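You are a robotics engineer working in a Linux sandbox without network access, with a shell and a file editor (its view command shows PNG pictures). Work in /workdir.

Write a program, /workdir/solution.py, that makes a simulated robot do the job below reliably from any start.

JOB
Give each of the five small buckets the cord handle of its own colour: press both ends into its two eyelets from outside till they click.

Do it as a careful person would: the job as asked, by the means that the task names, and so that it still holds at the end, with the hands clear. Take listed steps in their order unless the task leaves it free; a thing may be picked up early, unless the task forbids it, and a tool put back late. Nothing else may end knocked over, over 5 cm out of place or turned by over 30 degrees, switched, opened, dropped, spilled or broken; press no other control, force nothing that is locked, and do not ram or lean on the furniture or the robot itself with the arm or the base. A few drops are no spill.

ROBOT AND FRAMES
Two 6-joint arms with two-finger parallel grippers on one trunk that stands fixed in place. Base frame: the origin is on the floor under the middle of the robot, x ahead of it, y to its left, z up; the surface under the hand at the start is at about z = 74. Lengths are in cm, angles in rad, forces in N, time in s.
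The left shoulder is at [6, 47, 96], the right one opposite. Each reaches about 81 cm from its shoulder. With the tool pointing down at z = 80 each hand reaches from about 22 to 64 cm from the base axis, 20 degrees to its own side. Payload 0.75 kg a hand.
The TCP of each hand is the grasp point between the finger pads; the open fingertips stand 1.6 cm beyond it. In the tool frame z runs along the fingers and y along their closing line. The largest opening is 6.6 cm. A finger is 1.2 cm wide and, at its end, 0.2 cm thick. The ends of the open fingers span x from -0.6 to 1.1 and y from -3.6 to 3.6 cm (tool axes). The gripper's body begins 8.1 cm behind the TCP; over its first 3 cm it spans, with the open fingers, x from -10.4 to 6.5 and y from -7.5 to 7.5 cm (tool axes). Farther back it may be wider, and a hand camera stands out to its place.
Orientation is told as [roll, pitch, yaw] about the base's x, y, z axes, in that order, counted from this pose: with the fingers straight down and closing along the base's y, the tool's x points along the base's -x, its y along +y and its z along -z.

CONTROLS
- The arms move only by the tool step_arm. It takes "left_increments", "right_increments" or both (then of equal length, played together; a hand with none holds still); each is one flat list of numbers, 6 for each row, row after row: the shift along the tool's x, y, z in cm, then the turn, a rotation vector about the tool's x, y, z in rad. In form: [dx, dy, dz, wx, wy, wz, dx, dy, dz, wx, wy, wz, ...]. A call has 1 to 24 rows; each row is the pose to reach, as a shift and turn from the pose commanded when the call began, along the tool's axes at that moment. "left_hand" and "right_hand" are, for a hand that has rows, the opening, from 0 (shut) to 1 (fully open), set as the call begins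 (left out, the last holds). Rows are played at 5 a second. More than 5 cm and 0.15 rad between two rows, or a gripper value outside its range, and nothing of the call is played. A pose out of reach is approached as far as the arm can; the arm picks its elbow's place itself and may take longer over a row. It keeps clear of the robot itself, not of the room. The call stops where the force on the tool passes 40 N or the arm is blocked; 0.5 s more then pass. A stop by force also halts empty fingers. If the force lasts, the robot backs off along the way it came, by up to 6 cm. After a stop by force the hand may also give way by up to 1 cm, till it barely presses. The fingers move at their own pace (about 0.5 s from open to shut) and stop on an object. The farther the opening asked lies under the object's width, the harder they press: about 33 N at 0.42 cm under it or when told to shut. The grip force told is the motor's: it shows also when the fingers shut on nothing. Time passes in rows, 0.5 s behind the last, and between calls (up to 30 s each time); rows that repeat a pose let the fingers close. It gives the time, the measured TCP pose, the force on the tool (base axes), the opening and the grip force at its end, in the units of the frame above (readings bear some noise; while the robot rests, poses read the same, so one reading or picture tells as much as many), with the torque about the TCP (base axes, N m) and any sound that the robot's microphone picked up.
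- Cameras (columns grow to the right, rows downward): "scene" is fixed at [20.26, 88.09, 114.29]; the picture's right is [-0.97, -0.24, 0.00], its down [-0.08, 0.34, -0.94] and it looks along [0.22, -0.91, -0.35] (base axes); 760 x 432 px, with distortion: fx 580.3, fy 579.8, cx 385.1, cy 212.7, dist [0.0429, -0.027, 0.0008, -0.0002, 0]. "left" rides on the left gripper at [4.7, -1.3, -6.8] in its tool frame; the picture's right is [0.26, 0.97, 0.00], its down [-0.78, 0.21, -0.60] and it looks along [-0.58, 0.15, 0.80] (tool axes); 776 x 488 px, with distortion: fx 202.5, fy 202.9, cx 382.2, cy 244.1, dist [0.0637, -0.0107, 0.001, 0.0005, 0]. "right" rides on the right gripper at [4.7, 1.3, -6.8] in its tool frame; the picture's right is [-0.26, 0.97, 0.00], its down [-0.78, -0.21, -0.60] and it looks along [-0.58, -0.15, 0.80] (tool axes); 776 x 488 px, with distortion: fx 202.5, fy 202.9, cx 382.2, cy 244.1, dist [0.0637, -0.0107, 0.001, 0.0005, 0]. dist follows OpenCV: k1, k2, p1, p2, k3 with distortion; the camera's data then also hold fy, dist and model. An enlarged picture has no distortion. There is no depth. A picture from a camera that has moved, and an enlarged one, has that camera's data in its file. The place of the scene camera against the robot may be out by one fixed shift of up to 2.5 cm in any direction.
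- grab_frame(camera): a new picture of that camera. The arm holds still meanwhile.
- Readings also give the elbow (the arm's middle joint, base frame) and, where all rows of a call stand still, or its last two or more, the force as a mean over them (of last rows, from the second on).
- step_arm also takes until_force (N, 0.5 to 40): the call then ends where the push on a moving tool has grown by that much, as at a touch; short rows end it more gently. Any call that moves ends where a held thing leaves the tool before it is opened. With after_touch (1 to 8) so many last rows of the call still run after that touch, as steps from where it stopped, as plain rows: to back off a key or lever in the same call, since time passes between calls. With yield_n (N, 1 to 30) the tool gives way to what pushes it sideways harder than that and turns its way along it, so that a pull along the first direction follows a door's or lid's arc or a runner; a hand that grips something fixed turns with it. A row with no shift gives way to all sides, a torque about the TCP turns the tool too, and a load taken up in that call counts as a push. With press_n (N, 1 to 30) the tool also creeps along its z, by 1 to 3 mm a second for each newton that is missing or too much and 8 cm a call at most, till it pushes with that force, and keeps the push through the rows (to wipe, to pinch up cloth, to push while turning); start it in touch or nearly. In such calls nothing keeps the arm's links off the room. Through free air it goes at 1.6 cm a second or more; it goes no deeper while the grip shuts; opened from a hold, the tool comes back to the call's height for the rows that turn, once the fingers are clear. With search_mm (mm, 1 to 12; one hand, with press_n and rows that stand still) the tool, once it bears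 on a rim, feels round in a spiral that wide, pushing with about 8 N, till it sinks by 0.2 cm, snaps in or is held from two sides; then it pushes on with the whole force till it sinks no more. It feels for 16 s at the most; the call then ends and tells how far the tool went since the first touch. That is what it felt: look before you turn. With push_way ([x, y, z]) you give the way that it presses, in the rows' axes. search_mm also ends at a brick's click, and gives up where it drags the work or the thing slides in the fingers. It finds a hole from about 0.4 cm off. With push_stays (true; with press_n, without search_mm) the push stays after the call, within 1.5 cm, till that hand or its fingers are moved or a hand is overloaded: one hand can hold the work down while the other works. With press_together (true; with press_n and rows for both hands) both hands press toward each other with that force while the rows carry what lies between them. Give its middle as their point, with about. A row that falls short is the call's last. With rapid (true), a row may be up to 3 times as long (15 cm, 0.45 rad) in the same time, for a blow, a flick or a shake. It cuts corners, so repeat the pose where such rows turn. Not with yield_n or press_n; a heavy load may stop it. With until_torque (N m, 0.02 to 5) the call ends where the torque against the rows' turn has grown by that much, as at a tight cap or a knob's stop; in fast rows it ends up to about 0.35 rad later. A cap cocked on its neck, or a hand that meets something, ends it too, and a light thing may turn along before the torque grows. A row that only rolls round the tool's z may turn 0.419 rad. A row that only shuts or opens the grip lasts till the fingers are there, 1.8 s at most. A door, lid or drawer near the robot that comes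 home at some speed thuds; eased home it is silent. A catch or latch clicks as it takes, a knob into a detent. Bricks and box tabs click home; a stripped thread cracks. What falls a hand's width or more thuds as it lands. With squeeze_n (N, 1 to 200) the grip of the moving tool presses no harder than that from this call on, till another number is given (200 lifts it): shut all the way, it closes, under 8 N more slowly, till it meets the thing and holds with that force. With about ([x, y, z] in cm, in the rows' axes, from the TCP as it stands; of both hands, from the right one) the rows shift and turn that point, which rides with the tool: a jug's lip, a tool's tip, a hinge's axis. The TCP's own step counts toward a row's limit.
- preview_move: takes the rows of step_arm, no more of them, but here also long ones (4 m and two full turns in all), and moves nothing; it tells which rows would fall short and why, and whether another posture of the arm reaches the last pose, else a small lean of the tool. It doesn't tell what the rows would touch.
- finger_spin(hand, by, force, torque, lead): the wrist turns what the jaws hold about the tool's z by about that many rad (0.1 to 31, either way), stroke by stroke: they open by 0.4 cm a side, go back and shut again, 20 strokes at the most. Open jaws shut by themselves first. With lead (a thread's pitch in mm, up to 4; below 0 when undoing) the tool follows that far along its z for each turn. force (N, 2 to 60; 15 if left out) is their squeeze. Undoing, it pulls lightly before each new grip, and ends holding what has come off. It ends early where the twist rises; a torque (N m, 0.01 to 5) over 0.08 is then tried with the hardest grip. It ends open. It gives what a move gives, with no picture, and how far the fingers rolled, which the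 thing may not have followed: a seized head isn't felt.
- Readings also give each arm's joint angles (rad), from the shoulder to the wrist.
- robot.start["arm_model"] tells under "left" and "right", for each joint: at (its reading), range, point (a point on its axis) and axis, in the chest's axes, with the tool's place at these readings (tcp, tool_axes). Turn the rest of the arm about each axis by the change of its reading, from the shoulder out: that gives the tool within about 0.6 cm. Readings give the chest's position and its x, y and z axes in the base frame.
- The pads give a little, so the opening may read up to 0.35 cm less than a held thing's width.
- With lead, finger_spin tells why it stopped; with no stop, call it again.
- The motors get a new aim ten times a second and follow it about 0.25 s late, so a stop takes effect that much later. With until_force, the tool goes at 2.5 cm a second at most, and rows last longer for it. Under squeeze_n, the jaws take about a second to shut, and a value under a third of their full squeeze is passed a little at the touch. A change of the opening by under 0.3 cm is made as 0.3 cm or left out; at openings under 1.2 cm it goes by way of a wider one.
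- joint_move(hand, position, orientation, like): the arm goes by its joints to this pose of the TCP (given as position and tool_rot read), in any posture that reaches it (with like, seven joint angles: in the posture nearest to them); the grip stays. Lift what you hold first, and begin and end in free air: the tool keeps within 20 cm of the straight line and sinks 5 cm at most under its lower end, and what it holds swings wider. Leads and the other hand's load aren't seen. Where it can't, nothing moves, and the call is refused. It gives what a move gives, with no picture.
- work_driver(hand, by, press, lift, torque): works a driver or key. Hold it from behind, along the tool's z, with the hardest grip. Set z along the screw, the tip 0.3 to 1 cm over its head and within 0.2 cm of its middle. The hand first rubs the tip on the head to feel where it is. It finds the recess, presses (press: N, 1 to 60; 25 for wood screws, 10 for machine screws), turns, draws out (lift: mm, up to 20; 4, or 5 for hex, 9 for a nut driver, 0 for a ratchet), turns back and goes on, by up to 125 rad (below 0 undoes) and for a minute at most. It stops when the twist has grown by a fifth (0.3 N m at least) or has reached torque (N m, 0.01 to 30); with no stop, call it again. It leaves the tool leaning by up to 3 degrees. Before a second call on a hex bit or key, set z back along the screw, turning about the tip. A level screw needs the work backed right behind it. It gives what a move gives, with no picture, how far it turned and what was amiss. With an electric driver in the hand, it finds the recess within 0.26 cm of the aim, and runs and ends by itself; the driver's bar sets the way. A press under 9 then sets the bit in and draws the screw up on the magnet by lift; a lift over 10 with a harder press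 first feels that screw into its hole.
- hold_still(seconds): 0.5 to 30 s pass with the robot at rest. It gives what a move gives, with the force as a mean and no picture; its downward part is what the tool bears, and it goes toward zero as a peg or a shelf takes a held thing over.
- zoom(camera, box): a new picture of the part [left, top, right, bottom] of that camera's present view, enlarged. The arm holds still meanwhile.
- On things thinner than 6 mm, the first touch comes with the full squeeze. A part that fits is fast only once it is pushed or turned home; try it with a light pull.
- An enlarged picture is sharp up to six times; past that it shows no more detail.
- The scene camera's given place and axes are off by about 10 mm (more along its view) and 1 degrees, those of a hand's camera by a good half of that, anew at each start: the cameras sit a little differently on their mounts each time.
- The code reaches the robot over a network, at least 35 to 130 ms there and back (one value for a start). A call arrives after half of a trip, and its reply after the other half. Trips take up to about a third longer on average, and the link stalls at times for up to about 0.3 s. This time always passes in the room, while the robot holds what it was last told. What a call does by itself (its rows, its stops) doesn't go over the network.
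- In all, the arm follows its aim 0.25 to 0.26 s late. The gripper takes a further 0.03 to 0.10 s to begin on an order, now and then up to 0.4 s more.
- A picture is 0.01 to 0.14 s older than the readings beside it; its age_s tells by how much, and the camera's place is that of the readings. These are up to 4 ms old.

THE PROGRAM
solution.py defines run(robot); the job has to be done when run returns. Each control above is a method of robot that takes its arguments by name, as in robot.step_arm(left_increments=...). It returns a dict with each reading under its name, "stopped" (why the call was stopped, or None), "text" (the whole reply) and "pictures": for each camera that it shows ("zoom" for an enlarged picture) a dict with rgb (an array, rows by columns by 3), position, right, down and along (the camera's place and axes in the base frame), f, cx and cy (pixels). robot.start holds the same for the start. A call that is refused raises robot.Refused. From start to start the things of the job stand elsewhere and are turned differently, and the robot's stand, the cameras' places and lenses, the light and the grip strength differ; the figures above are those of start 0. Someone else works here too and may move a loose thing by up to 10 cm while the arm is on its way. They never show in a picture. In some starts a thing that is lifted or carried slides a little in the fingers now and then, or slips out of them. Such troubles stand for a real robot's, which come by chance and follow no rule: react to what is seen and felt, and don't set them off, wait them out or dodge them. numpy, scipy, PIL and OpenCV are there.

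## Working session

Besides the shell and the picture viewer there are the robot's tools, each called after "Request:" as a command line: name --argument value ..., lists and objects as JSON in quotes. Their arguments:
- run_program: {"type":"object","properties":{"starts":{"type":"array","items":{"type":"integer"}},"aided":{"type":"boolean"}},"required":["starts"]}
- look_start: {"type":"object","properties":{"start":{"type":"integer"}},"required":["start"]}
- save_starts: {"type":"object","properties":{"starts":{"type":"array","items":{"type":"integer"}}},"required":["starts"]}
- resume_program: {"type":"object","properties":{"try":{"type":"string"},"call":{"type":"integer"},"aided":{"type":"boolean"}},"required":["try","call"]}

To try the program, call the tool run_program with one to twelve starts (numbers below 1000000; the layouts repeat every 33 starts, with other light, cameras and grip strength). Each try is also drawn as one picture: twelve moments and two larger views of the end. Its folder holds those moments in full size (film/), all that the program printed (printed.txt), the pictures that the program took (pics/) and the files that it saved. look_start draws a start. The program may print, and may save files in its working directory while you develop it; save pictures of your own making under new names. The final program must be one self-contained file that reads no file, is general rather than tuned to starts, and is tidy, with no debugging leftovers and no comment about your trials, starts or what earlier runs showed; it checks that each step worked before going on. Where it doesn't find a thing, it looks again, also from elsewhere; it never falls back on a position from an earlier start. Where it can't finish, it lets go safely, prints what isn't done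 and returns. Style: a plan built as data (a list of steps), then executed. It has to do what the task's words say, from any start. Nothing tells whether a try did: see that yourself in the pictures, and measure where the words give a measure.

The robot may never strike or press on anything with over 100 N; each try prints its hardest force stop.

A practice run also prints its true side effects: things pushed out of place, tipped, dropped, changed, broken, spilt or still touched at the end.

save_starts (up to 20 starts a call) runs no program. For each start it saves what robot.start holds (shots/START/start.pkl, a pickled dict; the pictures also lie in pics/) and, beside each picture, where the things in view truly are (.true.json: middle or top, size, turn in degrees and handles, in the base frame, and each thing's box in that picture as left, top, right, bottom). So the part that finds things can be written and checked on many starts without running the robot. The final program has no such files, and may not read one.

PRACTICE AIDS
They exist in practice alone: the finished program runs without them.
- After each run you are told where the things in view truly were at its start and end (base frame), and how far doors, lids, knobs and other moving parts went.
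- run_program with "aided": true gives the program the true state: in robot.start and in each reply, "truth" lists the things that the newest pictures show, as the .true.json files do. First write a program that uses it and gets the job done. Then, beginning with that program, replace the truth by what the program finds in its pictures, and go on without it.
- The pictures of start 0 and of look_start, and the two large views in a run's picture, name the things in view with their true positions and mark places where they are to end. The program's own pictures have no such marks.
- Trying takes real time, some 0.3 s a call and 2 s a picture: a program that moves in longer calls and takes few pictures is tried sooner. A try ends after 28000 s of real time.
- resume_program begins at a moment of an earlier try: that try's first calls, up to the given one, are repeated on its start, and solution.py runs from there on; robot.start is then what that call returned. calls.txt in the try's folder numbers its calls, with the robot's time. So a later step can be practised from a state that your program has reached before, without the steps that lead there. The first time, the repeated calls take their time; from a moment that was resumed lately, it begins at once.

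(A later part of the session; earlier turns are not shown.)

```bash
cd /workdir && ls && ls src dev runs && wc -l src/*.py dev/*.py && cat src/a_head.py src/b_arm.py
```

```text
dev
pics
runs
shots
solution.py
src
start0
dev:
base.py
crop.py
e1.py
e2.py
e3.py
e4.py
e5.py
e6.py
err.pkl
harness.py
jl.py
lib.py
m.jpg
mk.sh
mm.pkl
mont.py
show.py
t1.py
t10.py
t2.py
t3.py
t4.py
t5.py
t6.py
t7.py
t8.py
t9.py
tile.py

runs:
003_start0
004_start0
005_start0
005_start33
005_start66
006_start0
007_start0
007_start1
007_start10
007_start2
008_start0
009_start0
010_start0
011_start0
012_start0
013_start0
014_start0
015_start0
016_start0
017_start0
018_start0
019_start0
020_start0
021_start0
022_start13
022_start17
022_start20
022_start22
022_start29
022_start3
022_start30
022_start31
022_start35
022_start43
022_start5
022_start8

src:
a_head.py
b_arm.py
c_view.py
d_see.py
e_survey.py
   40 src/a_head.py
  205 src/b_arm.py
   71 src/c_view.py
  312 src/d_see.py
   54 src/e_survey.py
   32 dev/base.py
    5 dev/crop.py
   24 dev/e1.py
   30 dev/e2.py
   15 dev/e3.py
   20 dev/e4.py
   20 dev/e5.py
    2 dev/e6.py
   42 dev/harness.py
    9 dev/jl.py
   77 dev/lib.py
   10 dev/mont.py
    7 dev/show.py
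   16 dev/t1.py
   22 dev/t10.py
    4 dev/t2.py
   43 dev/t3.py
   16 dev/t4.py
   37 dev/t5.py
   21 dev/t6.py
   54 dev/t7.py
    5 dev/t8.py
   53 dev/t9.py
   10 dev/tile.py
 1256 total
import cv2
import numpy as np
from scipy import ndimage
from scipy.cluster.hierarchy import fcluster, linkage
from scipy.optimize import least_squares
from scipy.spatial.transform import Rotation

UP = np.array([0.0, 0.0, 1.0])
FINGERS_DOWN = np.diag([-1.0, 1.0, -1.0])


def unit(v):
    v = np.asarray(v, float)
    return v / np.maximum(np.linalg.norm(v, axis=-1, keepdims=True), 1e-9)


def turn(rotvec):
    return cv2.Rodrigues(np.asarray(rotvec, float))[0]


def turn_of(matrix):
    return Rotation.from_matrix(matrix).as_rotvec()


def wrap(angle):
    return (angle + np.pi) % (2 * np.pi) - np.pi


def heading(angle):
    return np.array([np.cos(angle), np.sin(angle), 0.0])


def bearing(v):
    return float(np.arctan2(v[1], v[0]))


def facing(yaw, pitch=0.0, roll=0.0):
    """Tool axes with the camera looking along yaw; pitch swings the fingertips that way."""
    return turn([0, 0, yaw]) @ turn([roll, 0, 0]) @ turn([0, -pitch, 0]) @ FINGERS_DOWN



class Trouble(Exception):
    """A step did not work out."""


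class Arm:
    """One arm with its hand camera. Poses are true ones: the readings, corrected by `bias`."""

    JOINTS = [0, 1, 3, 4, 5, 6]
    WIDE = 6.6
    GIVE = np.array([6.6, 3.0, 2.8, 12.8, 6.1, 15.0]) / 1e5

    def __init__(self, rig, side):
        self.rig, self.side = rig, side
        self.sign = 1 if side == "left" else -1
        model = rig.reading["arm_model"][side]
        at, points = np.array(model["at"])[self.JOINTS], np.array(model["point"])[self.JOINTS]
        links = np.diff(np.vstack([points[[1, 2, 4]], model["tcp"]]), axis=0)
        self.limits = np.array(model["range"])[self.JOINTS]
        self.shoulder = points[1] + rig.reading["chest position"]
        self.lengths = np.linalg.norm(links, axis=1)
        self.crook = np.arctan2(links[0] @ heading(-self.sign * at[0]), links[0, 2]) - at[1]
        self.bias = np.zeros(6)
        self.aim = self.told
        self.lag = np.array([[-2.5, 0, -7, -1, -5, -2], [2.5, 0, 6, 1, 2, 2]]) / 1000
        picture, (place, rot) = rig.reading["pictures"][side], self.told
        self.mount = (rot.T @ (picture["position"] - place),
                      turn(turn_of(rot.T @ np.array([picture[name] for name in ("right", "down", "along")]).T)))
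        self.lens = picture

    def read(self, name):
        return np.array(self.rig.reading[f"{self.side}_{name}"], float)

    @property
    def width(self):
        return float(self.read("grip_width"))

    @property
    def told(self):
        return self.read("position"), Rotation.from_euler("xyz", self.read("tool_rot")).as_matrix() @ FINGERS_DOWN

    @property
    def joints(self):
        coarse = self.read("joint angles")[self.JOINTS]
        fine = self.inverse(*self.told)
        return coarse if fine is None else fine

    @property
    def pose(self):
        return self.pose_at(self.joints)

    def pose_at(self, joints):
        return self.chain(joints + self.bias)[:2]

    def chain(self, joints):
        """Place and axes of the tool, and a point on each joint's axis with that axis."""
        spin = -self.sign * UP
        waist = turn(spin * joints[0])
        forearm = waist @ turn([0, joints[1] + joints[2], 0]) @ turn(spin * joints[3])
        rot = forearm @ turn([0, joints[4], 0]) @ turn(spin * joints[5])
        elbow = self.shoulder + waist @ turn([0, joints[1] + self.crook, 0])[:, 2] * self.lengths[0]
        wrist = elbow + forearm[:, 2] * self.lengths[1]
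        return (wrist + rot[:, 2] * self.lengths[2], rot, np.array([self.shoulder, self.shoulder, elbow, wrist, wrist, wrist]),
                np.array([spin, waist[:, 1], waist[:, 1], forearm @ spin, forearm[:, 1], rot @ spin]))

    def inverse(self, place, rot):
        upper, lower, hand = self.lengths
        wrist = place - hand * rot[:, 2] - self.shoulder
        span = np.linalg.norm(wrist)
        if not 12 < span < upper + lower:
            return None
        slope = np.arccos(wrist[2] / span)
        first = slope - np.arccos((upper ** 2 + span ** 2 - lower ** 2) / (2 * upper * span)) - self.crook
        second = slope + np.arccos((lower ** 2 + span ** 2 - upper ** 2) / (2 * lower * span))
        rest = turn([0, -second, 0]) @ turn([0, 0, -bearing(wrist)]) @ rot
        return np.array([-self.sign * bearing(wrist), first, second - first, -self.sign * bearing(rest[:, 2]),
                         np.arccos(np.clip(rest[2, 2], -1, 1)), -self.sign * np.arctan2(rest[2, 1], -rest[2, 0])])

    def posture(self, place, rot, margin=0.03):
        """The joint readings that bring the tool to a pose, or None where it is out of reach."""
        joints = self.inverse(np.asarray(place, float), rot)
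        if joints is None:
            return None
        joints = joints - self.bias
        low, high = self.limits[:, 0] + [0, 0, self.crook + 0.1 + 2 * margin, 0, 0, 0], self.limits[:, 1]
        return joints if ((joints > low + margin) & (joints < high - margin)).all() and joints[4] > 0.15 + margin else None

    def jacobian(self, point=np.zeros(3)):
        place, rot, points, axes = self.chain(self.joints + self.bias)
        return np.vstack([np.cross(axes, place + rot @ point - points).T, axes.T])

    def lead(self, joints, forward=0.5):
        """How far the order must lie ahead of each joint; forward is 0 where it turns back and 1 where it turns on."""
        place, _, points, _ = self.chain(joints)
        lever = np.linalg.norm((0.3 * points[2] + 0.45 * points[3] + 0.25 * place - self.shoulder)[:2])
        back, on = self.lag + np.outer([10 - 1.05 * lever, min(14, 30 - 0.45 * lever)], [0, 0.001, 0, 0, 0, 0])
        return back + forward * (on - back)

    def route(self, order, count):
        """Poses on a straight line to the given joint angles; the tool turns as the joints would."""
        start = self.inverse(*self.aim)
        start = self.joints if start is None else start
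        way, poses = self.chain(order)[0] - self.aim[0], []
        for part in np.arange(1, count + 1) / count:
            place, rot = self.chain(start + part * (order - start))[:2]
            straight = self.aim[0] + part * way
            poses.append((place if self.inverse(straight, rot) is None else straight, rot))
        return poses

    def rows_needed(self, order, pace):
        poses = [self.aim] + self.route(order, 12)
        steps = [max(np.linalg.norm(b[0] - a[0]) / pace, np.linalg.norm(turn_of(a[1].T @ b[1])) / 0.135) for a, b in zip(poses, poses[1:])]
        return max(1, int(np.ceil(12 * max(steps))))

    def go(self, place, rot=None, opening=None, pace=4.0, **options):
        return self.rig.go({self: (place, self.pose[1] if rot is None else rot)}, opening, pace, **options)

    def grip(self, opening, **options):
        return self.rig.play({self: [self.aim]}, opening, **options)

    def view(self, picture):
        place, rot = self.pose
        return View(picture, place + rot @ self.mount[0], rot @ self.mount[1], finger_mask(picture, *self.mount, self.width))

    def picture(self):
        return self.rig.robot.grab_frame(camera=self.side)["pictures"][self.side]

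    def look(self):
        return self.view(self.picture())

    def peer(self, point, span):
        """An enlarged view that is about `span` cm high at a point."""
        place, rot = self.pose
        lens = View(self.lens, place + rot @ self.mount[0], rot @ self.mount[1])
        depth = max((point - lens.place) @ lens.axes[:, 2], 3.0)
        half = np.clip(span * lens.focal[0] / depth / lens.size[1], 1 / 5.5, 0.9) * lens.size / 2
        middle = np.clip(lens.pixels(point), half, lens.size - half)
        box = [int(round(v)) for v in np.r_[middle - half, middle + half]]
        return self.view(self.rig.robot.zoom(camera=self.side, box=box)["pictures"]["zoom"])


class Rig:
    """Both arms. Its moves take a dict from arm to goal, and play the arms together."""

    def __init__(self, robot):
        self.robot, self.reading = robot, robot.start
        self.left, self.right = Arm(self, "left"), Arm(self, "right")

    def play(self, routes, opening=None, **options):
        count = max(len(poses) for poses in routes.values())
        for first in range(0, count, 24):
            for arm, poses in routes.items():
                place, rot = arm.aim
                part = poses[first:first + 24]
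                options[f"{arm.side}_increments"] = [float(v) for p, r in part for v in np.r_[rot.T @ (p - place), turn_of(rot.T @ r)]]
                if opening is not None:
                    options[f"{arm.side}_hand"] = opening / arm.WIDE
            self.reading = self.robot.step_arm(**options)
            for arm, poses in routes.items():
                arm.aim = poses[first:first + 24][-1]
            if self.reading.get("heard"):
                note("HEARD", self.reading["heard"])
            if self.reading["stopped"]:
                note("STOPPED", self.reading["stopped"])
                for arm in (self.left, self.right):
                    arm.aim = arm.told
                return False
        return True

    def command(self, orders, opening=None, pace=4.0, least=1, **options):
        count = max(least, *(arm.rows_needed(order, pace) for arm, order in orders.items()))
        return self.play({arm: arm.route(order, count) for arm, order in orders.items()}, opening, **options)

    def drive(self, goals, opening=None, pace=4.0, **options):
        """Goes to the given joint readings, leading each joint by the lag that its friction has shown."""
        forward = {arm: np.clip((goal - arm.joints) / 0.003, -1, 1) / 2 + 0.5 for arm, goal in goals.items()}
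        arrived = self.command({arm: goal + arm.lead(goal, forward[arm]) for arm, goal in goals.items()}, opening, pace, **options)
        for arm, goal in goals.items():
            if arrived and np.linalg.norm(arm.read("contact_force")) < 7:
                arm.lag += 0.2 * np.clip(goal - arm.joints, -0.012, 0.012) * [forward[arm] < 0.25, forward[arm] > 0.75]
        return arrived

    def go(self, poses, opening=None, pace=4.0, **options):
        goals = {arm: arm.posture(*pose) for arm, pose in poses.items()}
        for arm, goal in goals.items():
            if goal is None:
                raise Trouble(f"the {arm.side} hand cannot reach {np.round(poses[arm][0], 1)}")
        arrived = self.drive(goals, opening, pace, **options)
        for arm in poses: note("go", arm.side, np.round(poses[arm][0], 1), "err", (arm.pose[0] - poses[arm][0]).round(2), "F", arm.read("contact_force"), "w", arm.width)
        return arrived

    def nudge(self, targets, within=0.07, tries=5):
        """Brings a point of each tool to a near place, sparing the shoulder, whose friction is the largest."""
        for _ in range(tries):
            goals = {}
            for arm, (point, place) in targets.items():
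                miss = place - arm.pose[0] - arm.pose[1] @ point
                note("nudge", arm.side, miss.round(2))
                if np.linalg.norm(miss) > within:
                    jac = arm.jacobian(point) * [1, 0, 1, 1, 1, 1]
                    goals[arm] = arm.joints + np.linalg.solve(jac.T @ jac + 0.1 * np.eye(6), jac[:3].T @ miss)
            if not goals:
                break
            self.drive(goals)
```

```bash
cd /workdir && cat src/c_view.py src/d_see.py src/e_survey.py
```

```text
class View:
    """A picture and the camera that took it."""

    def __init__(self, picture, place, axes, hidden=None):
        self.rgb = np.asarray(picture["rgb"], np.float32)
        self.place, self.axes = place, axes
        self.focal = np.array([picture["f"], picture.get("fy", picture["f"])], float)
        self.middle = np.array([picture["cx"], picture["cy"]], float) - 0.5
        self.dist = np.array(picture.get("dist", np.zeros(5)), float)
        self.size = np.array(self.rgb.shape[1::-1])
        self.hidden = np.zeros(self.rgb.shape[:2], np.float32) if hidden is None else hidden.astype(np.float32)
        self.white = np.sqrt(blur(self.rgb, 0.6).min(2))

    def pixels(self, points):
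        local = (np.asarray(points, float) - self.place) @ self.axes
        flat = local[..., :2] / np.maximum(local[..., 2:], 1e-3)
        if self.dist.any():
            k1, k2, p1, p2, _ = self.dist
            x, y = flat[..., 0], flat[..., 1]
            r2 = np.minimum(x * x + y * y, 5.0)
            gain = 1 + k1 * r2 + k2 * r2 * r2 + 2 * (p1 * np.clip(y, -3, 3) + p2 * np.clip(x, -3, 3))
            flat = np.stack([x * gain + p2 * r2, y * gain + p1 * r2], -1)
        return flat * self.focal + self.middle

    def rays(self, pixels):
        flat = (np.asarray(pixels, float) - self.middle) / self.focal
        if self.dist.any():
            flat = cv2.undistortPoints(flat.reshape(-1, 1, 2), np.eye(3), self.dist).reshape(flat.shape)
        return unit(np.concatenate([flat, np.ones_like(flat[..., :1])], -1) @ self.axes.T)

    def on_plane(self, pixels, level, normal=UP):
        rays = self.rays(pixels)
        return self.place + rays * ((level - self.place @ normal) / (rays @ normal))[..., None]

    def shows(self, pixels, border=2):
        return ((pixels > border) & (pixels < self.size - 1 - border)).all(-1)

    def clear(self, pixels):
        return self.shows(pixels) & (sample(self.hidden, pixels) < 0.01)


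def sample(image, pixels):
    """Interpolated values of an image at an array of pixel places."""
    flat = np.clip(pixels, -1e4, 1e4).reshape(-1, 2).astype(np.float32)
    padded = np.resize(flat, (-(-len(flat) // 1024), 1024, 2))
    values = cv2.remap(image, padded, None, cv2.INTER_LINEAR, borderMode=cv2.BORDER_REPLICATE)
    return values.reshape((-1,) + image.shape[2:])[:len(flat)].reshape(pixels.shape[:-1] + image.shape[2:])


def blur(image, sigma):
    return cv2.GaussianBlur(image.astype(np.float32), (0, 0), sigma)


def across(tangents):
    return unit(np.stack([tangents[..., 1], -tangents[..., 0]], -1))


def nearest_edges(image, pixels, normals, reach):
    """Where the image falls off most steeply along each outward normal, and how steeply."""
    steps = np.arange(-reach - 1.0, reach + 1.01, 0.5)
    values = sample(image, pixels[:, None] + normals[:, None] * steps[:, None])
    fall = values[:, :-4] - values[:, 4:]
    if fall.ndim == 3:
        fall = np.linalg.norm(fall, axis=2)
    steps = steps[2:-2]
    best = (fall * (1 - 0.4 * (steps / reach) ** 2)).argmax(1)
    strength = fall[np.arange(len(best)), best]
    peak = np.maximum(fall - 0.6 * strength[:, None], 1e-9) * (np.abs(steps - steps[best, None]) < 2.1)
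    return pixels + normals * ((peak @ steps) / peak.sum(1))[:, None], strength


TABLE_Z = 74.0
RIM_HEIGHT, RIM_RADIUS, RIM_ROLL = 10.55, 6.06, 0.17
FOOT_RADIUS = 4.5
EYE_OUT, EYE_DROP, EYE_RADIUS, HOLE_RADIUS = 5.98, 1.32, 0.735, 0.28
PLUG_RADIUS, PIN_LENGTH = 0.65, 0.8
PLUG_BODY = [(0.0, 0.65), (-1.3, 0.65), (-1.93, 0.36)]
PLUG_BARB = [(0.8, 0.08), (0.46, 0.23)]
TINTS = {"green": (-0.7, 0.35), "yellow": (0.0, 0.8), "orange": (0.5, 0.4), "purple": (0.17, -0.95), "black": (-0.15, -0.33)}
FINGER_EDGE = np.array([[1.03, 1.32, -1.0], [0.505, 0.16, 1.6], [0.505, -0.005, 1.6], [-0.5, -0.005, 1.6], [-1.41, 0.247, -1.0]])
FINGER_HULL = np.array([[0.56, -0.04, 1.66], [-0.56, -0.04, 1.66], [0.56, 0.25, 1.66], [1.7, 2.6, -3.0], [1.9, 4.0, -3.2], [2.1, 5.2, -4.4],
                        [2.4, 7.5, -6.5], [2.4, 0.88, -7.5], [-3.3, 0.75, -6.3], [-3.3, 1.1, -10.0], [-3.3, 7.5, -10.0]])


def finger_outline(view, width):
    """Pixels and outward normals along the edges of both open fingers; the view is in tool axes."""
    points, tangents = [], []
    for side in (-1, 1):
        corners = (FINGER_EDGE + [0, width / 2, 0]) * [1, side, 1]
        for a, b, count in zip(corners, corners[1:], (12, 1, 5, 12)):
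            points.append(a + np.outer((np.arange(count) + 0.5) / count, b - a))
            tangents.append(np.tile(side * unit(a - b), (count, 1)))
    points, tangents = np.vstack(points), np.vstack(tangents)
    pixels = view.pixels(points)
    return points, pixels, across(view.pixels(points + 0.01 * tangents) - pixels)


def fit_mount(pictures, place, axes, width):
    """The camera's true seat on the hand, from the fingers in some pictures of one field of view."""
    view = View(pictures[0], place, axes)
    images = [blur(picture["rgb"], 0.6) for picture in pictures]
    dark = -np.sqrt(np.mean([2 * image.max(2) - image.min(2) for image in images], 0) + 10)
    scale = view.focal[0] / 200
    points, _, normals = finger_outline(view, width)
    shifts = np.mgrid[-1.8:1.8:0.12, -1.8:1.8:0.12, -1.8:1.8:0.12].reshape(3, -1).T
    pixels, soft = view.pixels(points - shifts[:, None]), blur(dark, scale)
    score = np.minimum(sample(soft, pixels - 2 * scale * normals) - sample(soft, pixels + 2 * scale * normals), 3)
    guess = np.r_[shifts[score.mean(1).argmax()], 0, 0, 0]

    def outline(x):
        view.place, view.axes = place + x[:3], turn(x[3:]) @ axes
        return finger_outline(view, width)[1:]

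    for reach in (5 * scale, 3 * scale, 2):
        pixels, normals = outline(guess)
        edges = nearest_edges(dark, pixels, normals, reach)[0] + 0.4 * normals
        fit = least_squares(lambda x: np.r_[3 * ((outline(x)[0] - edges) * normals).sum(1), x[:3], 200 * x[3:]], guess, loss="soft_l1")
        guess = fit.x
    return place + guess[:3], turn(guess[3:]) @ axes, np.mean(np.abs(fit.fun) < 3)


def finger_mask(picture, place, axes, width):
    """Where the hand's own fingers stand in its picture."""
    view = View(picture, place, axes)
    mask = np.zeros(view.rgb.shape[:2], np.uint8)
    parts = np.linspace(0, 1, 12)[:, None, None, None]
    for side in (-1, 1):
        corners = (FINGER_HULL + [0, width / 2, 0]) * [1, side, 1]
        points = (corners * parts + corners[:, None] * (1 - parts)).reshape(-1, 3)
        points = points[(points - place) @ axes[:, 2] > 0.7]
        cv2.fillConvexPoly(mask, cv2.convexHull(view.pixels(points).round().astype(np.int32)), 1)
    return mask > 0


def tint(rgb):
    """Colour without brightness: log ratios of red to green and of green to blue."""
    logs = np.log(np.asarray(rgb, np.float32) + 12)
    return logs[..., :2] - logs[..., 1:]


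def plan_grid(low, high, step, level):
    x, y = np.meshgrid(np.arange(low[0], high[0], step), np.arange(low[1], high[1], step), indexing="ij")
    return np.stack([x, y, np.full_like(x, level)], -1)


def circle(centre, radius, count=48):
    angles = np.arange(count) * 2 * np.pi / count
    outward = np.stack([np.cos(angles), np.sin(angles), 0 * angles], -1)
    return centre + radius * outward, outward


def find_rims(view, wood, low=(20, -65), high=(75, 65)):
    """Middles of the white bucket mouths in a view from above, best first."""
    step = 0.2
    grid = plan_grid(np.array(low) - 7, np.array(high) + 7, step, TABLE_Z + RIM_HEIGHT)
    pixels = view.pixels(grid)
    seen = view.clear(pixels) & (unit(view.place - grid)[..., 2] > 0.3)
    white = blur(sample(view.white, pixels), 1.0)
    grey = np.linalg.norm(tint(sample(view.rgb, pixels)) - wood - GREY, axis=-1) < 0.19
    slope = np.stack(np.gradient(white), -1) * ndimage.binary_erosion(seen, iterations=2)[..., None]
    slope *= ndimage.binary_dilation(grey, iterations=3)[..., None]
    steep = np.linalg.norm(slope, axis=-1)
    radii = RIM_RADIUS * np.array([0.88, 0.94, 1.0, 1.06, 1.12])
    votes = np.zeros((len(radii),) + white.shape, np.float32)
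    for outward in circle(0, 1, 36)[1][:, :2]:
        fall = -slope @ outward
        edge = cv2.dilate((np.clip(fall / 0.25, 0, 1) * (fall > 0.9 * steep)).astype(np.float32), np.ones((3, 3)))
        for layer, radius in zip(votes, radii):
            layer += np.roll(edge, tuple(np.round(-outward * radius / step).astype(int)), (0, 1)) / 36
    inside = cv2.blur((grey & seen).astype(np.float32), (35, 35))
    best = blur(votes.max(0), 0.7) * (inside > 0.55)
    found = []
    while best.max() > 0.5:
        cell = np.unravel_index(best.argmax(), best.shape)
        found.append((grid[cell], radii[votes[:, cell[0], cell[1]].argmax()], float(best[cell])))
        best[np.linalg.norm(grid - grid[cell], axis=-1) < 9] = 0
    return found


GREY = np.array([-0.15, -0.33])


def rim_outline(view, centre, rot, count=48):
    """Pixels and outward normals along the outside of a bucket's rolled rim."""
    ring, outward = circle(0, RIM_RADIUS - RIM_ROLL, count)
    points, tangents = centre + ring @ rot.T, np.cross(UP, outward) @ rot.T
    sideways = unit(np.cross(tangents, view.place - points))
    pixels = view.pixels(points + RIM_ROLL * sideways)
    return pixels, across(pixels - view.pixels(points + RIM_ROLL * sideways + 0.01 * tangents))


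def fit_rim(view, centre, radius=RIM_RADIUS):
    """Middle and upward axis of a bucket's rim, and the share of its outline that was found."""
    start = view.place + (centre - view.place) * RIM_RADIUS / radius
    guess = np.zeros(5)
    scale = view.focal[0] / np.linalg.norm(start - view.place)

    def outline(x):
        return rim_outline(view, start + x[:3], turn([x[3], x[4], 0]))

    for reach in (0.7 * scale, 0.4 * scale, 0.25 * scale):
        pixels, normals = outline(guess)
        edges, strength = nearest_edges(view.white, pixels, normals, max(2, round(reach)))
        edges -= 0.3 * normals
        good = view.clear(edges + 2 * normals) & view.clear(edges - 2 * normals) & (strength > 0.6)
        fit = least_squares(lambda x: np.r_[2 * ((outline(x)[0] - edges) * normals).sum(1)[good], x[:3] * 0.5, x[3:] * 10],
                            guess, loss="cauchy" if reach < 0.5 * scale else "soft_l1")
        guess = fit.x
    return start + guess[:3], turn([guess[3], guess[4], 0])[:, 2], np.sum(np.abs(fit.fun[:-5]) < 2) / len(edges)


def likeness(rgb, wood, colour):
    """How much each pixel looks like a thing of this colour, from 0 to 1."""
    offset, aim = tint(rgb) - np.float32(wood), np.float32(TINTS[colour])
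    along = offset @ aim / (aim @ aim)
    cosine = (unit(offset) @ unit(aim)).astype(np.float32)
    score = np.clip((along - 0.25) / 0.4, 0, 1) * np.clip((cosine - 0.82) / 0.1, 0, 1)
    if colour == "black":
        score *= np.clip((130 - rgb.max(-1)) / 30, 0, 1) * np.clip((1.9 - along) / 0.4, 0, 1)
    elif colour == "purple":
        score *= np.clip((along - 0.42) / 0.15, 0, 1)
    return score


def lathe(profile, count=32):
    """Points on a round solid about the x axis; the profile lists (x, radius)."""
    angles = np.arange(count) * 2 * np.pi / count
    return np.vstack([np.stack([np.full(count, x), r * np.cos(angles), r * np.sin(angles)], 1) for x, r in profile])


def silhouette(view, place, rot, solid, count):
    """Evenly spread points of a convex solid that lie on its outline, and their outward normals in the picture."""
    pixels = view.pixels(place + solid @ rot.T)
    hull = cv2.convexHull(pixels.astype(np.float32), returnPoints=False)[:, 0]
    hull = np.r_[hull, hull[0]]
    length = np.r_[0, np.cumsum(np.linalg.norm(np.diff(pixels[hull], axis=0), axis=1) + 1e-6)]
    marks = (np.arange(count) + 0.5) / count * length[-1]
    k = np.searchsorted(length, marks) - 1
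    part = ((marks - length[k]) / (length[k + 1] - length[k]))[:, None]
    return solid[hull[k]] * (1 - part) + solid[hull[k + 1]] * part, across(pixels[hull[k + 1]] - pixels[hull[k]])


def axes_along(direction, up=UP):
    x = unit(direction)
    y = unit(np.cross(up, x))
    return np.stack([x, y, np.cross(x, y)], 1)


def fit_solid(view, place, rot, edges_of, reaches, slack):
    """Moves a round solid till its outline lies on the picture's edges.

    edges_of(place, rot, reach) gives model points, normals, edge pixels and which of them count. slack is the
    expected error along the solid's x, y, z and about its y and z. Returns place, axes and the number of edges that fit.
    """
    guess, fitting = np.zeros(5), 0

    def pose(x):
        return place + rot @ x[:3], rot @ turn([0, x[3], x[4]])

    for reach in reaches:
        points, normals, edges, good = edges_of(*pose(guess), reach)

        def misfit(x):
            p, r = pose(x)
            errors = ((view.pixels(p + points @ r.T) - edges) * normals).sum(1)[good] / max(0.8, reach / 5)
            return np.r_[np.sign(errors) * np.sqrt(np.log1p(errors ** 2)), x / slack]

        fit = least_squares(misfit, guess, x_scale=slack, max_nfev=25)
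        guess, fitting = fit.x, int(np.sum(np.abs(fit.fun[:-5]) < 1.3))
    return *pose(guess), fitting


def plug_score(view, match, places, rot):
    """How well a plug fits at each of these places of its front face; match is the likeness picture."""
    middle = places.mean(0)
    rim, normals = silhouette(view, middle, rot, lathe(PLUG_BODY), 20)
    centre = np.array([-0.9, 0, 0])
    body = np.vstack([centre + (rim - centre) * 0.75, centre + (rim[::2] - centre) * 0.35])
    beside = np.linalg.norm(rim[:, 1:], axis=1) > 0.45
    around = (rim + unit(rim - centre) * 0.3)[beside]
    cord = np.array([[-2.3, 0, 0], [-2.6, 0, 0], [-2.9, 0, -0.1]])
    ahead = np.array([[1.4, 0, 0], [1.7, 0, 0], [2.0, 0, -0.1]])

    def mean(points, unseen):
        pixels = view.pixels(places[:, None] + points @ rot.T)
        return np.where(view.clear(pixels), sample(match, pixels), unseen).mean(1)

    return mean(body, 0.4) - mean(around, 0.3) + 0.15 * (mean(cord, 0.5) - mean(ahead, 0.3) - 1)


def find_plugs(view, wood, colour, low=(15, -65), high=(70, 70), level=TABLE_Z + PLUG_RADIUS):
    """Cord ends of one colour as (score, front face, axes), best first."""
    step = 0.1
    grid = plan_grid(low, high, step, level)
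    pixels = view.pixels(grid)
    match = likeness(blur(view.rgb, 0.7), wood, colour)
    seen = view.clear(pixels) & (unit(view.place - grid)[..., 2] > 0.4)
    mask = ndimage.binary_closing((sample(match, pixels) > 0.45) & seen, iterations=2)
    depth = cv2.distanceTransform(mask.astype(np.uint8), cv2.DIST_L2, 5) * step
    depth *= ndimage.maximum_filter(depth, 21) < 1.3
    depth = blur(depth, 2)
    offsets = np.mgrid[-0.6:0.61:0.15, -0.3:0.31:0.15, 0:1].reshape(3, -1).T + [0.8, 0, 0]
    found = []
    while depth.max() > 0.33 and len(found) < 12:
        spot = grid[np.unravel_index(depth.argmax(), depth.shape)]
        depth[np.abs(grid - spot).max(-1) < 1.3] = 0
        options = []
        for yaw in np.arange(24) * np.pi / 12:
            rot = turn([0, 0, yaw])
            scores = plug_score(view, match, spot + offsets @ rot.T, rot)
            options.append((float(scores.max()), spot + rot @ offsets[scores.argmax()], rot))
        found.append(max(options, key=lambda option: option[0]))
    return sorted((f for f in found if f[0] > 0.45), key=lambda f: -f[0])


def fit_plug(view, wood, colour, place, rot, slack=(0.6, 0.6, 0.6, 0.06, 0.3)):
    """The exact pose of a plug in a close view."""
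    smooth = blur(view.rgb, 0.8)
    match = blur(likeness(smooth, wood, colour), 1.0)
    scale = view.focal[0] / np.linalg.norm(place - view.place)

    def edges_of(p, r, reach):
        body, body_normals = silhouette(view, p, r, lathe(PLUG_BODY), 48)
        barb, barb_normals = silhouette(view, p, r, lathe(PLUG_BARB), 16)
        outline = view.pixels(p + body @ r.T)
        free = (((view.pixels(p + barb @ r.T)[:, None] - outline) * body_normals).sum(2).max(1) > 0.06 * scale) & (barb[:, 0] > 0.47)
        points, normals = np.vstack([body, barb[free]]), np.vstack([body_normals, barb_normals[free]])
        edges, strength = nearest_edges(match if reach > 3.5 else smooth / 40, view.pixels(p + points @ r.T), normals, reach)
        return points, normals, edges, (strength > 0.2) & view.clear(edges + 2 * normals)

    return fit_solid(view, place, rot, edges_of, (max(4, round(0.25 * scale)), max(4, round(0.12 * scale)), 4, 3, 3), np.array(slack))


def eyelet_score(view, places, rots):
    """How much the picture looks like a white washer with a dark hole at each pose (x points out of the bucket)."""
    def ring(radius, count):
        pixels = view.pixels(places[:, None] + np.einsum("...ij,kj->...ki", rots, lathe([(0, radius)], count)))
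        return sample(view.white, pixels), view.clear(pixels)

    hole, hole_seen = ring(0.12, 16)
    (inner, _), (outer, seen) = ring(0.42, 16), ring(0.57, 16)
    wall, wall_seen = ring(0.88, 16)
    face = np.minimum(inner, outer)
    over_hole = np.clip((face - hole) / (0.35 * face + 0.5), -1, 1) * (seen & hole_seen)
    over_wall = np.clip((face - wall) / (0.3 * face + 0.5), -1, 1) * (seen & wall_seen)
    return 0.55 * over_hole.mean(1) + 0.45 * over_wall.mean(1)


def find_eyelet(view, centre, axis):
    """The best place for an eyelet on the side of a bucket that faces the camera: score, place, axes."""
    outward = circle(0, 1, 360)[1]
    outward = unit(outward - np.outer(outward @ axis, axis))
    places = centre + EYE_OUT * outward - EYE_DROP * axis
    shown = (unit(view.place - places) * outward).sum(1) > 0.2
    if not shown.any():
        return 0.0, None, None
    rots = np.stack([outward, np.cross(axis, outward), np.tile(axis, (360, 1))], 2)[shown]
    lifts = np.arange(-0.6, 0.61, 0.1)
    places, rots = (places[shown] + lifts[:, None, None] * axis).reshape(-1, 3), np.tile(rots, (len(lifts), 1, 1))
    scores = eyelet_score(view, places, rots)
    return float(scores.max()), places[scores.argmax()], rots[scores.argmax()]


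def fit_eyelet(view, place, rot, search=2.0, slack=(0.6, 0.6, 0.6, 0.1, 0.2)):
    """The exact pose of an eyelet that lies within `search` cm of a place, and the number of edges that fit."""
    sight = axes_along(place - view.place, view.axes[:, 1])
    span = np.arange(-search, search + 0.01, 0.08)
    places = place + np.stack(np.meshgrid([-1.0, 0.0, 1.0], span, span), -1).reshape(-1, 3) @ sight.T
    place = places[eyelet_score(view, places, rot).argmax()]
    white = blur(view.rgb, 0.8).min(2)
    scale = view.focal[0] / np.linalg.norm(place - view.place)

    def edges_of(p, r, reach):
        rim, rim_normals = silhouette(view, p, r, lathe([(0, EYE_RADIUS)], 64), 48)
        hole, hole_normals = silhouette(view, p, r, lathe([(0.07, HOLE_RADIUS)]), 20)
        sharp = unit(rim @ r.T) @ unit(view.place - p) < 0.1
        points, normals = np.vstack([rim[sharp], hole]), np.vstack([rim_normals[sharp], -hole_normals])
        edges, strength = nearest_edges(white, view.pixels(p + points @ r.T), normals, reach)
        return points, normals, edges, (strength > 8) & view.clear(edges + 2 * normals) & view.clear(edges - 2 * normals)

    return fit_solid(view, place, rot, edges_of, (max(3, round(0.12 * scale)), max(3, round(0.06 * scale)), 3, 3), np.array(slack))


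SURVEY = [((40, 32, 103), 0.0, 0.45), ((42, 10, 103), 0.0, 0.45), ((37, 10, 102), 0.0, 0.0), ((42, 12, 98), -1.6, 0.0),
          ((42, 24, 98), 1.3, 0.0), ((37, 32, 102), 0.0, 0.0), ((42, 38, 98), -1.6, 0.0), ((37, 50, 102), 0.0, 0.0)]


def wood_tint(views):
    """The table's own colour in this camera."""
    grid = plan_grid((30, -40), (50, 40), 0.5, TABLE_Z)
    tints = np.vstack([tint(sample(v.rgb, v.pixels(grid)))[v.clear(v.pixels(grid))] for v in views])
    return np.median(tints[tints[:, 1] > 0.15], 0)


def survey(rig):
    sightings = []
    for arm in (rig.left, rig.right):
        arm.go([30, 40 * arm.sign, 102], facing(0))
    for arm in (rig.left, rig.right):
        shots = []
        for place, yaw, pitch in SURVEY:
            arm.go(np.array(place) * [1, arm.sign, 1], facing(yaw * arm.sign, pitch))
            shots.append((arm.picture(), arm.joints))
        *arm.mount, share = fit_mount([picture for picture, _ in shots], *arm.mount, arm.width)
        note("mount", arm.mount[0], share)
        hidden = finger_mask(shots[0][0], *arm.mount, arm.width)
        views = []
        for picture, joints in shots:
            place, rot = arm.pose_at(joints)
            views.append(View(picture, place + rot @ arm.mount[0], rot @ arm.mount[1], hidden))
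        arm.wood = wood_tint(views)
        for view, (_, joints) in zip(views, shots):
            place, rot = arm.pose_at(joints)
            for centre, radius, _ in find_rims(view, arm.wood):
                centre, axis, share = fit_rim(view, centre, radius)
                note("rim", centre, axis, share)
                if share > 0.65:
                    sightings.append((arm, joints, rot.T @ (centre - place), rot.T @ axis, centre))
        arm.go([30, 40 * arm.sign, 102], facing(0))
    seen = np.array([s[4] for s in sightings])
    groups = fcluster(linkage(seen[:, :2], "average"), 7, "distance") - 1
    count = groups.max() + 1

    def misfit(x):
        rig.left.bias, rig.right.bias = x[:6], x[6:12]
        errors = [x[:12] / np.tile([0.03, 0.03, 0.03, 0.05, 0.05, 0.08], 2)]
        for (arm, joints, centre, axis, _), group in zip(sightings, groups):
            place, rot = arm.pose_at(joints)
            spread = 0.2 + 0.01 * np.linalg.norm(centre)
            errors += [(place + rot @ centre - np.r_[x[12 + 2 * group:14 + 2 * group], TABLE_Z + RIM_HEIGHT]) / spread, (rot @ axis)[:2] / 0.04]
        return np.concatenate(errors)

    fit = least_squares(misfit, np.r_[np.zeros(12), np.ravel([seen[groups == g, :2].mean(0) for g in range(count)])], loss="soft_l1")
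    misfit(fit.x)
    note("calibration", fit.x[:12].reshape(2, 6), np.sqrt(np.mean(fit.fun ** 2)), np.bincount(groups), fit.x[12:].reshape(-1, 2))
    return fit.x[12:].reshape(-1, 2)
```

```bash
cd /workdir && cat dev/harness.py dev/lib.py dev/mk.sh dev/e6.py dev/show.py
```

```text
# ---- development harness (not part of the final program) ----
import pickle as _pk, os as _os, traceback as _tb, time as _tm
np.set_printoptions(suppress=True, linewidth=200, precision=3)
_log = []
_logf = [None]
def note(*a):
    if _logf[0] is None: _logf[0] = open('log.txt', 'w')
    print(f'[{len(_log)}]', *a, file=_logf[0], flush=True)
class _Spy:
    def __init__(s, robot):
        s._r = robot; s.start = robot.start; s.Refused = robot.Refused
    def __getattr__(s, name):
        f = getattr(s._r, name)
        def call(**k):
            r = f(**k)
            e = {a: b for a, b in r.items() if a != 'pictures'}
            e['call'] = name; e['args'] = k
            for c, p in r.get('pictures', {}).items():
                e['pic'] = {a: b for a, b in p.items() if a != 'rgb'}
                e['npic'] = sum('pic' in x for x in _log)
            _log.append(e)
            return r
        return call
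def run(robot):
    try:
        _main(_Spy(robot))
    except Exception:
        note(_tb.format_exc()); print(_tb.format_exc()[-600:])
    finally:
        _pk.dump(dict(start={a: b for a, b in robot.start.items() if a != 'pictures'}, log=_log), open('log.pkl', 'wb'))
def save_state(rig, name, extra=None):
    robot, rig.robot = rig.robot, None
    st = {s: {k: v for k, v in vars(getattr(rig, s)).items() if k != 'rig'} for s in ('left', 'right')}
    _pk.dump((st, {k: v for k, v in rig.reading.items() if k != 'pictures'}, extra), open(name + '.state', 'wb')); rig.robot = robot
    note('STATE', name, 'after call', len(_log))
def load_state(robot, path):
    st, reading, extra = _pk.load(open(path, 'rb'))
    rig = Rig.__new__(Rig); rig.robot = robot; rig.reading = reading
    for s in st:
        a = Arm.__new__(Arm); vars(a).update(st[s]); a.rig = rig; setattr(rig, s, a)
    return rig, extra
import pickle,glob,json,os,sys
src=''.join(open(f).read() for f in sorted(glob.glob('/workdir/src/*.py')))
exec(compile(src,'SRC','exec'))
np.set_printoptions(suppress=True,linewidth=200,precision=3)
def note(*a): pass
class FR:
    def __init__(s,start): s.start=start
def load(run):
    run=run if run.startswith('/') else '/workdir/runs/'+run
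    d=pickle.load(open(run+'/log.pkl','rb'))
    fs=[f for f in sorted(glob.glob(run+'/pics/*.png'),key=lambda f:int(os.path.basename(f).split('_')[0]))]
    es=[e for e in d['log'] if 'pic' in e]
    fs=fs[len(fs)-len(es):]
    last=d['start']
    for i,e in enumerate(d['log']):
        e['i']=i+1
        if 'left_position' in e: last=e
        if 'pic' in e: e['file']=fs[e['npic']]; e['read']=last
    d['pics']=es
    return d
def rgb(e): return cv2.imread(e['file'])[...,::-1].copy()
def plot(series,name='/workdir/dev/m.jpg',n=3,w=420,h=300):
    ims=[]
    for title,sets in series:
        im=np.full((h,w,3),255,np.uint8)
        X=np.concatenate([np.array(s[0],float) for s in sets]);Y=np.concatenate([np.array(s[1],float) for s in sets])
        x0,x1,y0,y1=X.min(),X.max()+1e-9,Y.min(),Y.max()+1e-9
        f=lambda x,y:(int(10+(x-x0)/(x1-x0)*(w-20)),int(h-10-(y-y0)/(y1-y0)*(h-40)))
        cv2.line(im,f(x0,0),f(x1,0),(200,200,200));cv2.line(im,f(0,y0),f(0,y1),(200,200,200))
        for k,s in enumerate(sets):
            for x,y in zip(*s): cv2.circle(im,f(x,y),2,[(0,0,255),(0,150,0),(255,0,0),(0,150,255),(200,0,200),(0,0,0)][k%6],-1)
        cv2.putText(im,f'{title} x[{x0:.3g},{x1:.3g}] y[{y0:.3g},{y1:.3g}]',(3,15),0,.45,(0,0,0))
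        cv2.rectangle(im,(0,0),(w-1,h-1),(0,0,0)); ims.append(im)
    while len(ims)%n: ims.append(ims[0]*0)
    cv2.imwrite(name,np.vstack([np.hstack(ims[i:i+n]) for i in range(0,len(ims),n)]))
def tile(ims,n=2,w=776,h=None,name='/workdir/dev/m.jpg',labels=None):
    h=h or int(w*488/776); out=[]
    for k,im in enumerate(ims):
        if im.ndim==2: im=np.dstack([im]*3)
        s=min(w/im.shape[1],h/im.shape[0]); im=cv2.resize(im.astype(np.uint8),None,fx=s,fy=s,interpolation=cv2.INTER_AREA)[:h,:w]
        o=np.zeros((h,w,3),np.uint8); o[:im.shape[0],:im.shape[1]]=im[...,::-1]
        if labels: cv2.putText(o,str(labels[k]),(4,14),0,0.45,(0,0,0),3); cv2.putText(o,str(labels[k]),(4,14),0,0.45,(255,255,255),1)
        out.append(o)
    while len(out)%n: out.append(out[0]*0)
    cv2.imwrite(name,np.vstack([np.hstack(out[i:i+n]) for i in range(0,len(out),n)]),[1,92])
def toolpose(e,side):
    r=e['read'] if 'read' in e else e
    return np.array(r[side+'_position']),Rotation.from_euler('xyz',r[side+'_tool_rot']).as_matrix()@FINGERS_DOWN
def mount0(e,side):
    t,R=toolpose(e,side); p=e['pic']
    return R.T@(p['position']-t), turn(turn_of(R.T@np.array([p['right'],p['down'],p['along']]).T))
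def dots(im,uv,c=(0,255,255),r=1):
    for u in np.asarray(uv).reshape(-1,2):
        if np.isfinite(u).all() and abs(u).max()<5000: cv2.circle(im,tuple(u.round().astype(int)),r,c,-1)
def truth0(n,name='cord end'):
    T={}
    for c in ('scene','left','right'):
        for t in json.load(open(f'/workdir/shots/{n%33}/pics/000_{c}.true.json'))['things']:
            if t['name']==name: T[tuple(t['centre'])]=t
    return list(T.values())
class Replay:
    def __init__(s,run,n):
        s.d=load(run); s.start=dict(s.d['start'],pictures=pickle.load(open(f'/workdir/shots/{n%33}/start.pkl','rb'))['pictures']); s.i=0
    def __getattr__(s,name):
        def call(**k):
            e=s.d['log'][s.i]; s.i+=1; assert e['call']==name,(s.i,name,e['call'])
            if 'pic' in e: e=dict(e,pictures={'zoom' if name=='zoom' else k['camera']:dict(e['pic'],rgb=rgb(e))})
            return e
        return call
def state(path):
    st,reading,extra=pickle.load(open(path if path[0]=='/' else '/workdir/runs/'+path,'rb'))
    rig=Rig.__new__(Rig); rig.reading=reading
    for s in st:
        a=Arm.__new__(Arm); vars(a).update(st[s]); a.rig=rig; setattr(rig,s,a)
    return rig,extra
def viewof(rig,e):
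    rig.reading=e['read']; a=getattr(rig,e['args']['camera']); return a.view(dict(e['pic'],rgb=rgb(e))),a
#!/bin/bash
cd /workdir; cat src/*.py dev/harness.py "$@" > solution.py; python3 -c "import ast;ast.parse(open('/workdir/solution.py').read())"
def _main(robot):
    rig=Rig(robot); B=survey(rig); save_state(rig,'s1',B)
from lib import *
run=sorted(glob.glob('/workdir/runs/'+sys.argv[1]+'*'))[0]
d=load(run); P=d['pics']; n=int(sys.argv[2]); w=int(sys.argv[3]); sel=sys.argv[4:]
Q=[]
for s in sel:
    a,b=(s.split('-')+[s])[:2]; Q+=[e for e in P if int(a)<=e['i']<=int(b)]
tile([rgb(e) for e in Q],n,w,labels=[f"{e['i']} {e['args']['camera']}" for e in Q])
```

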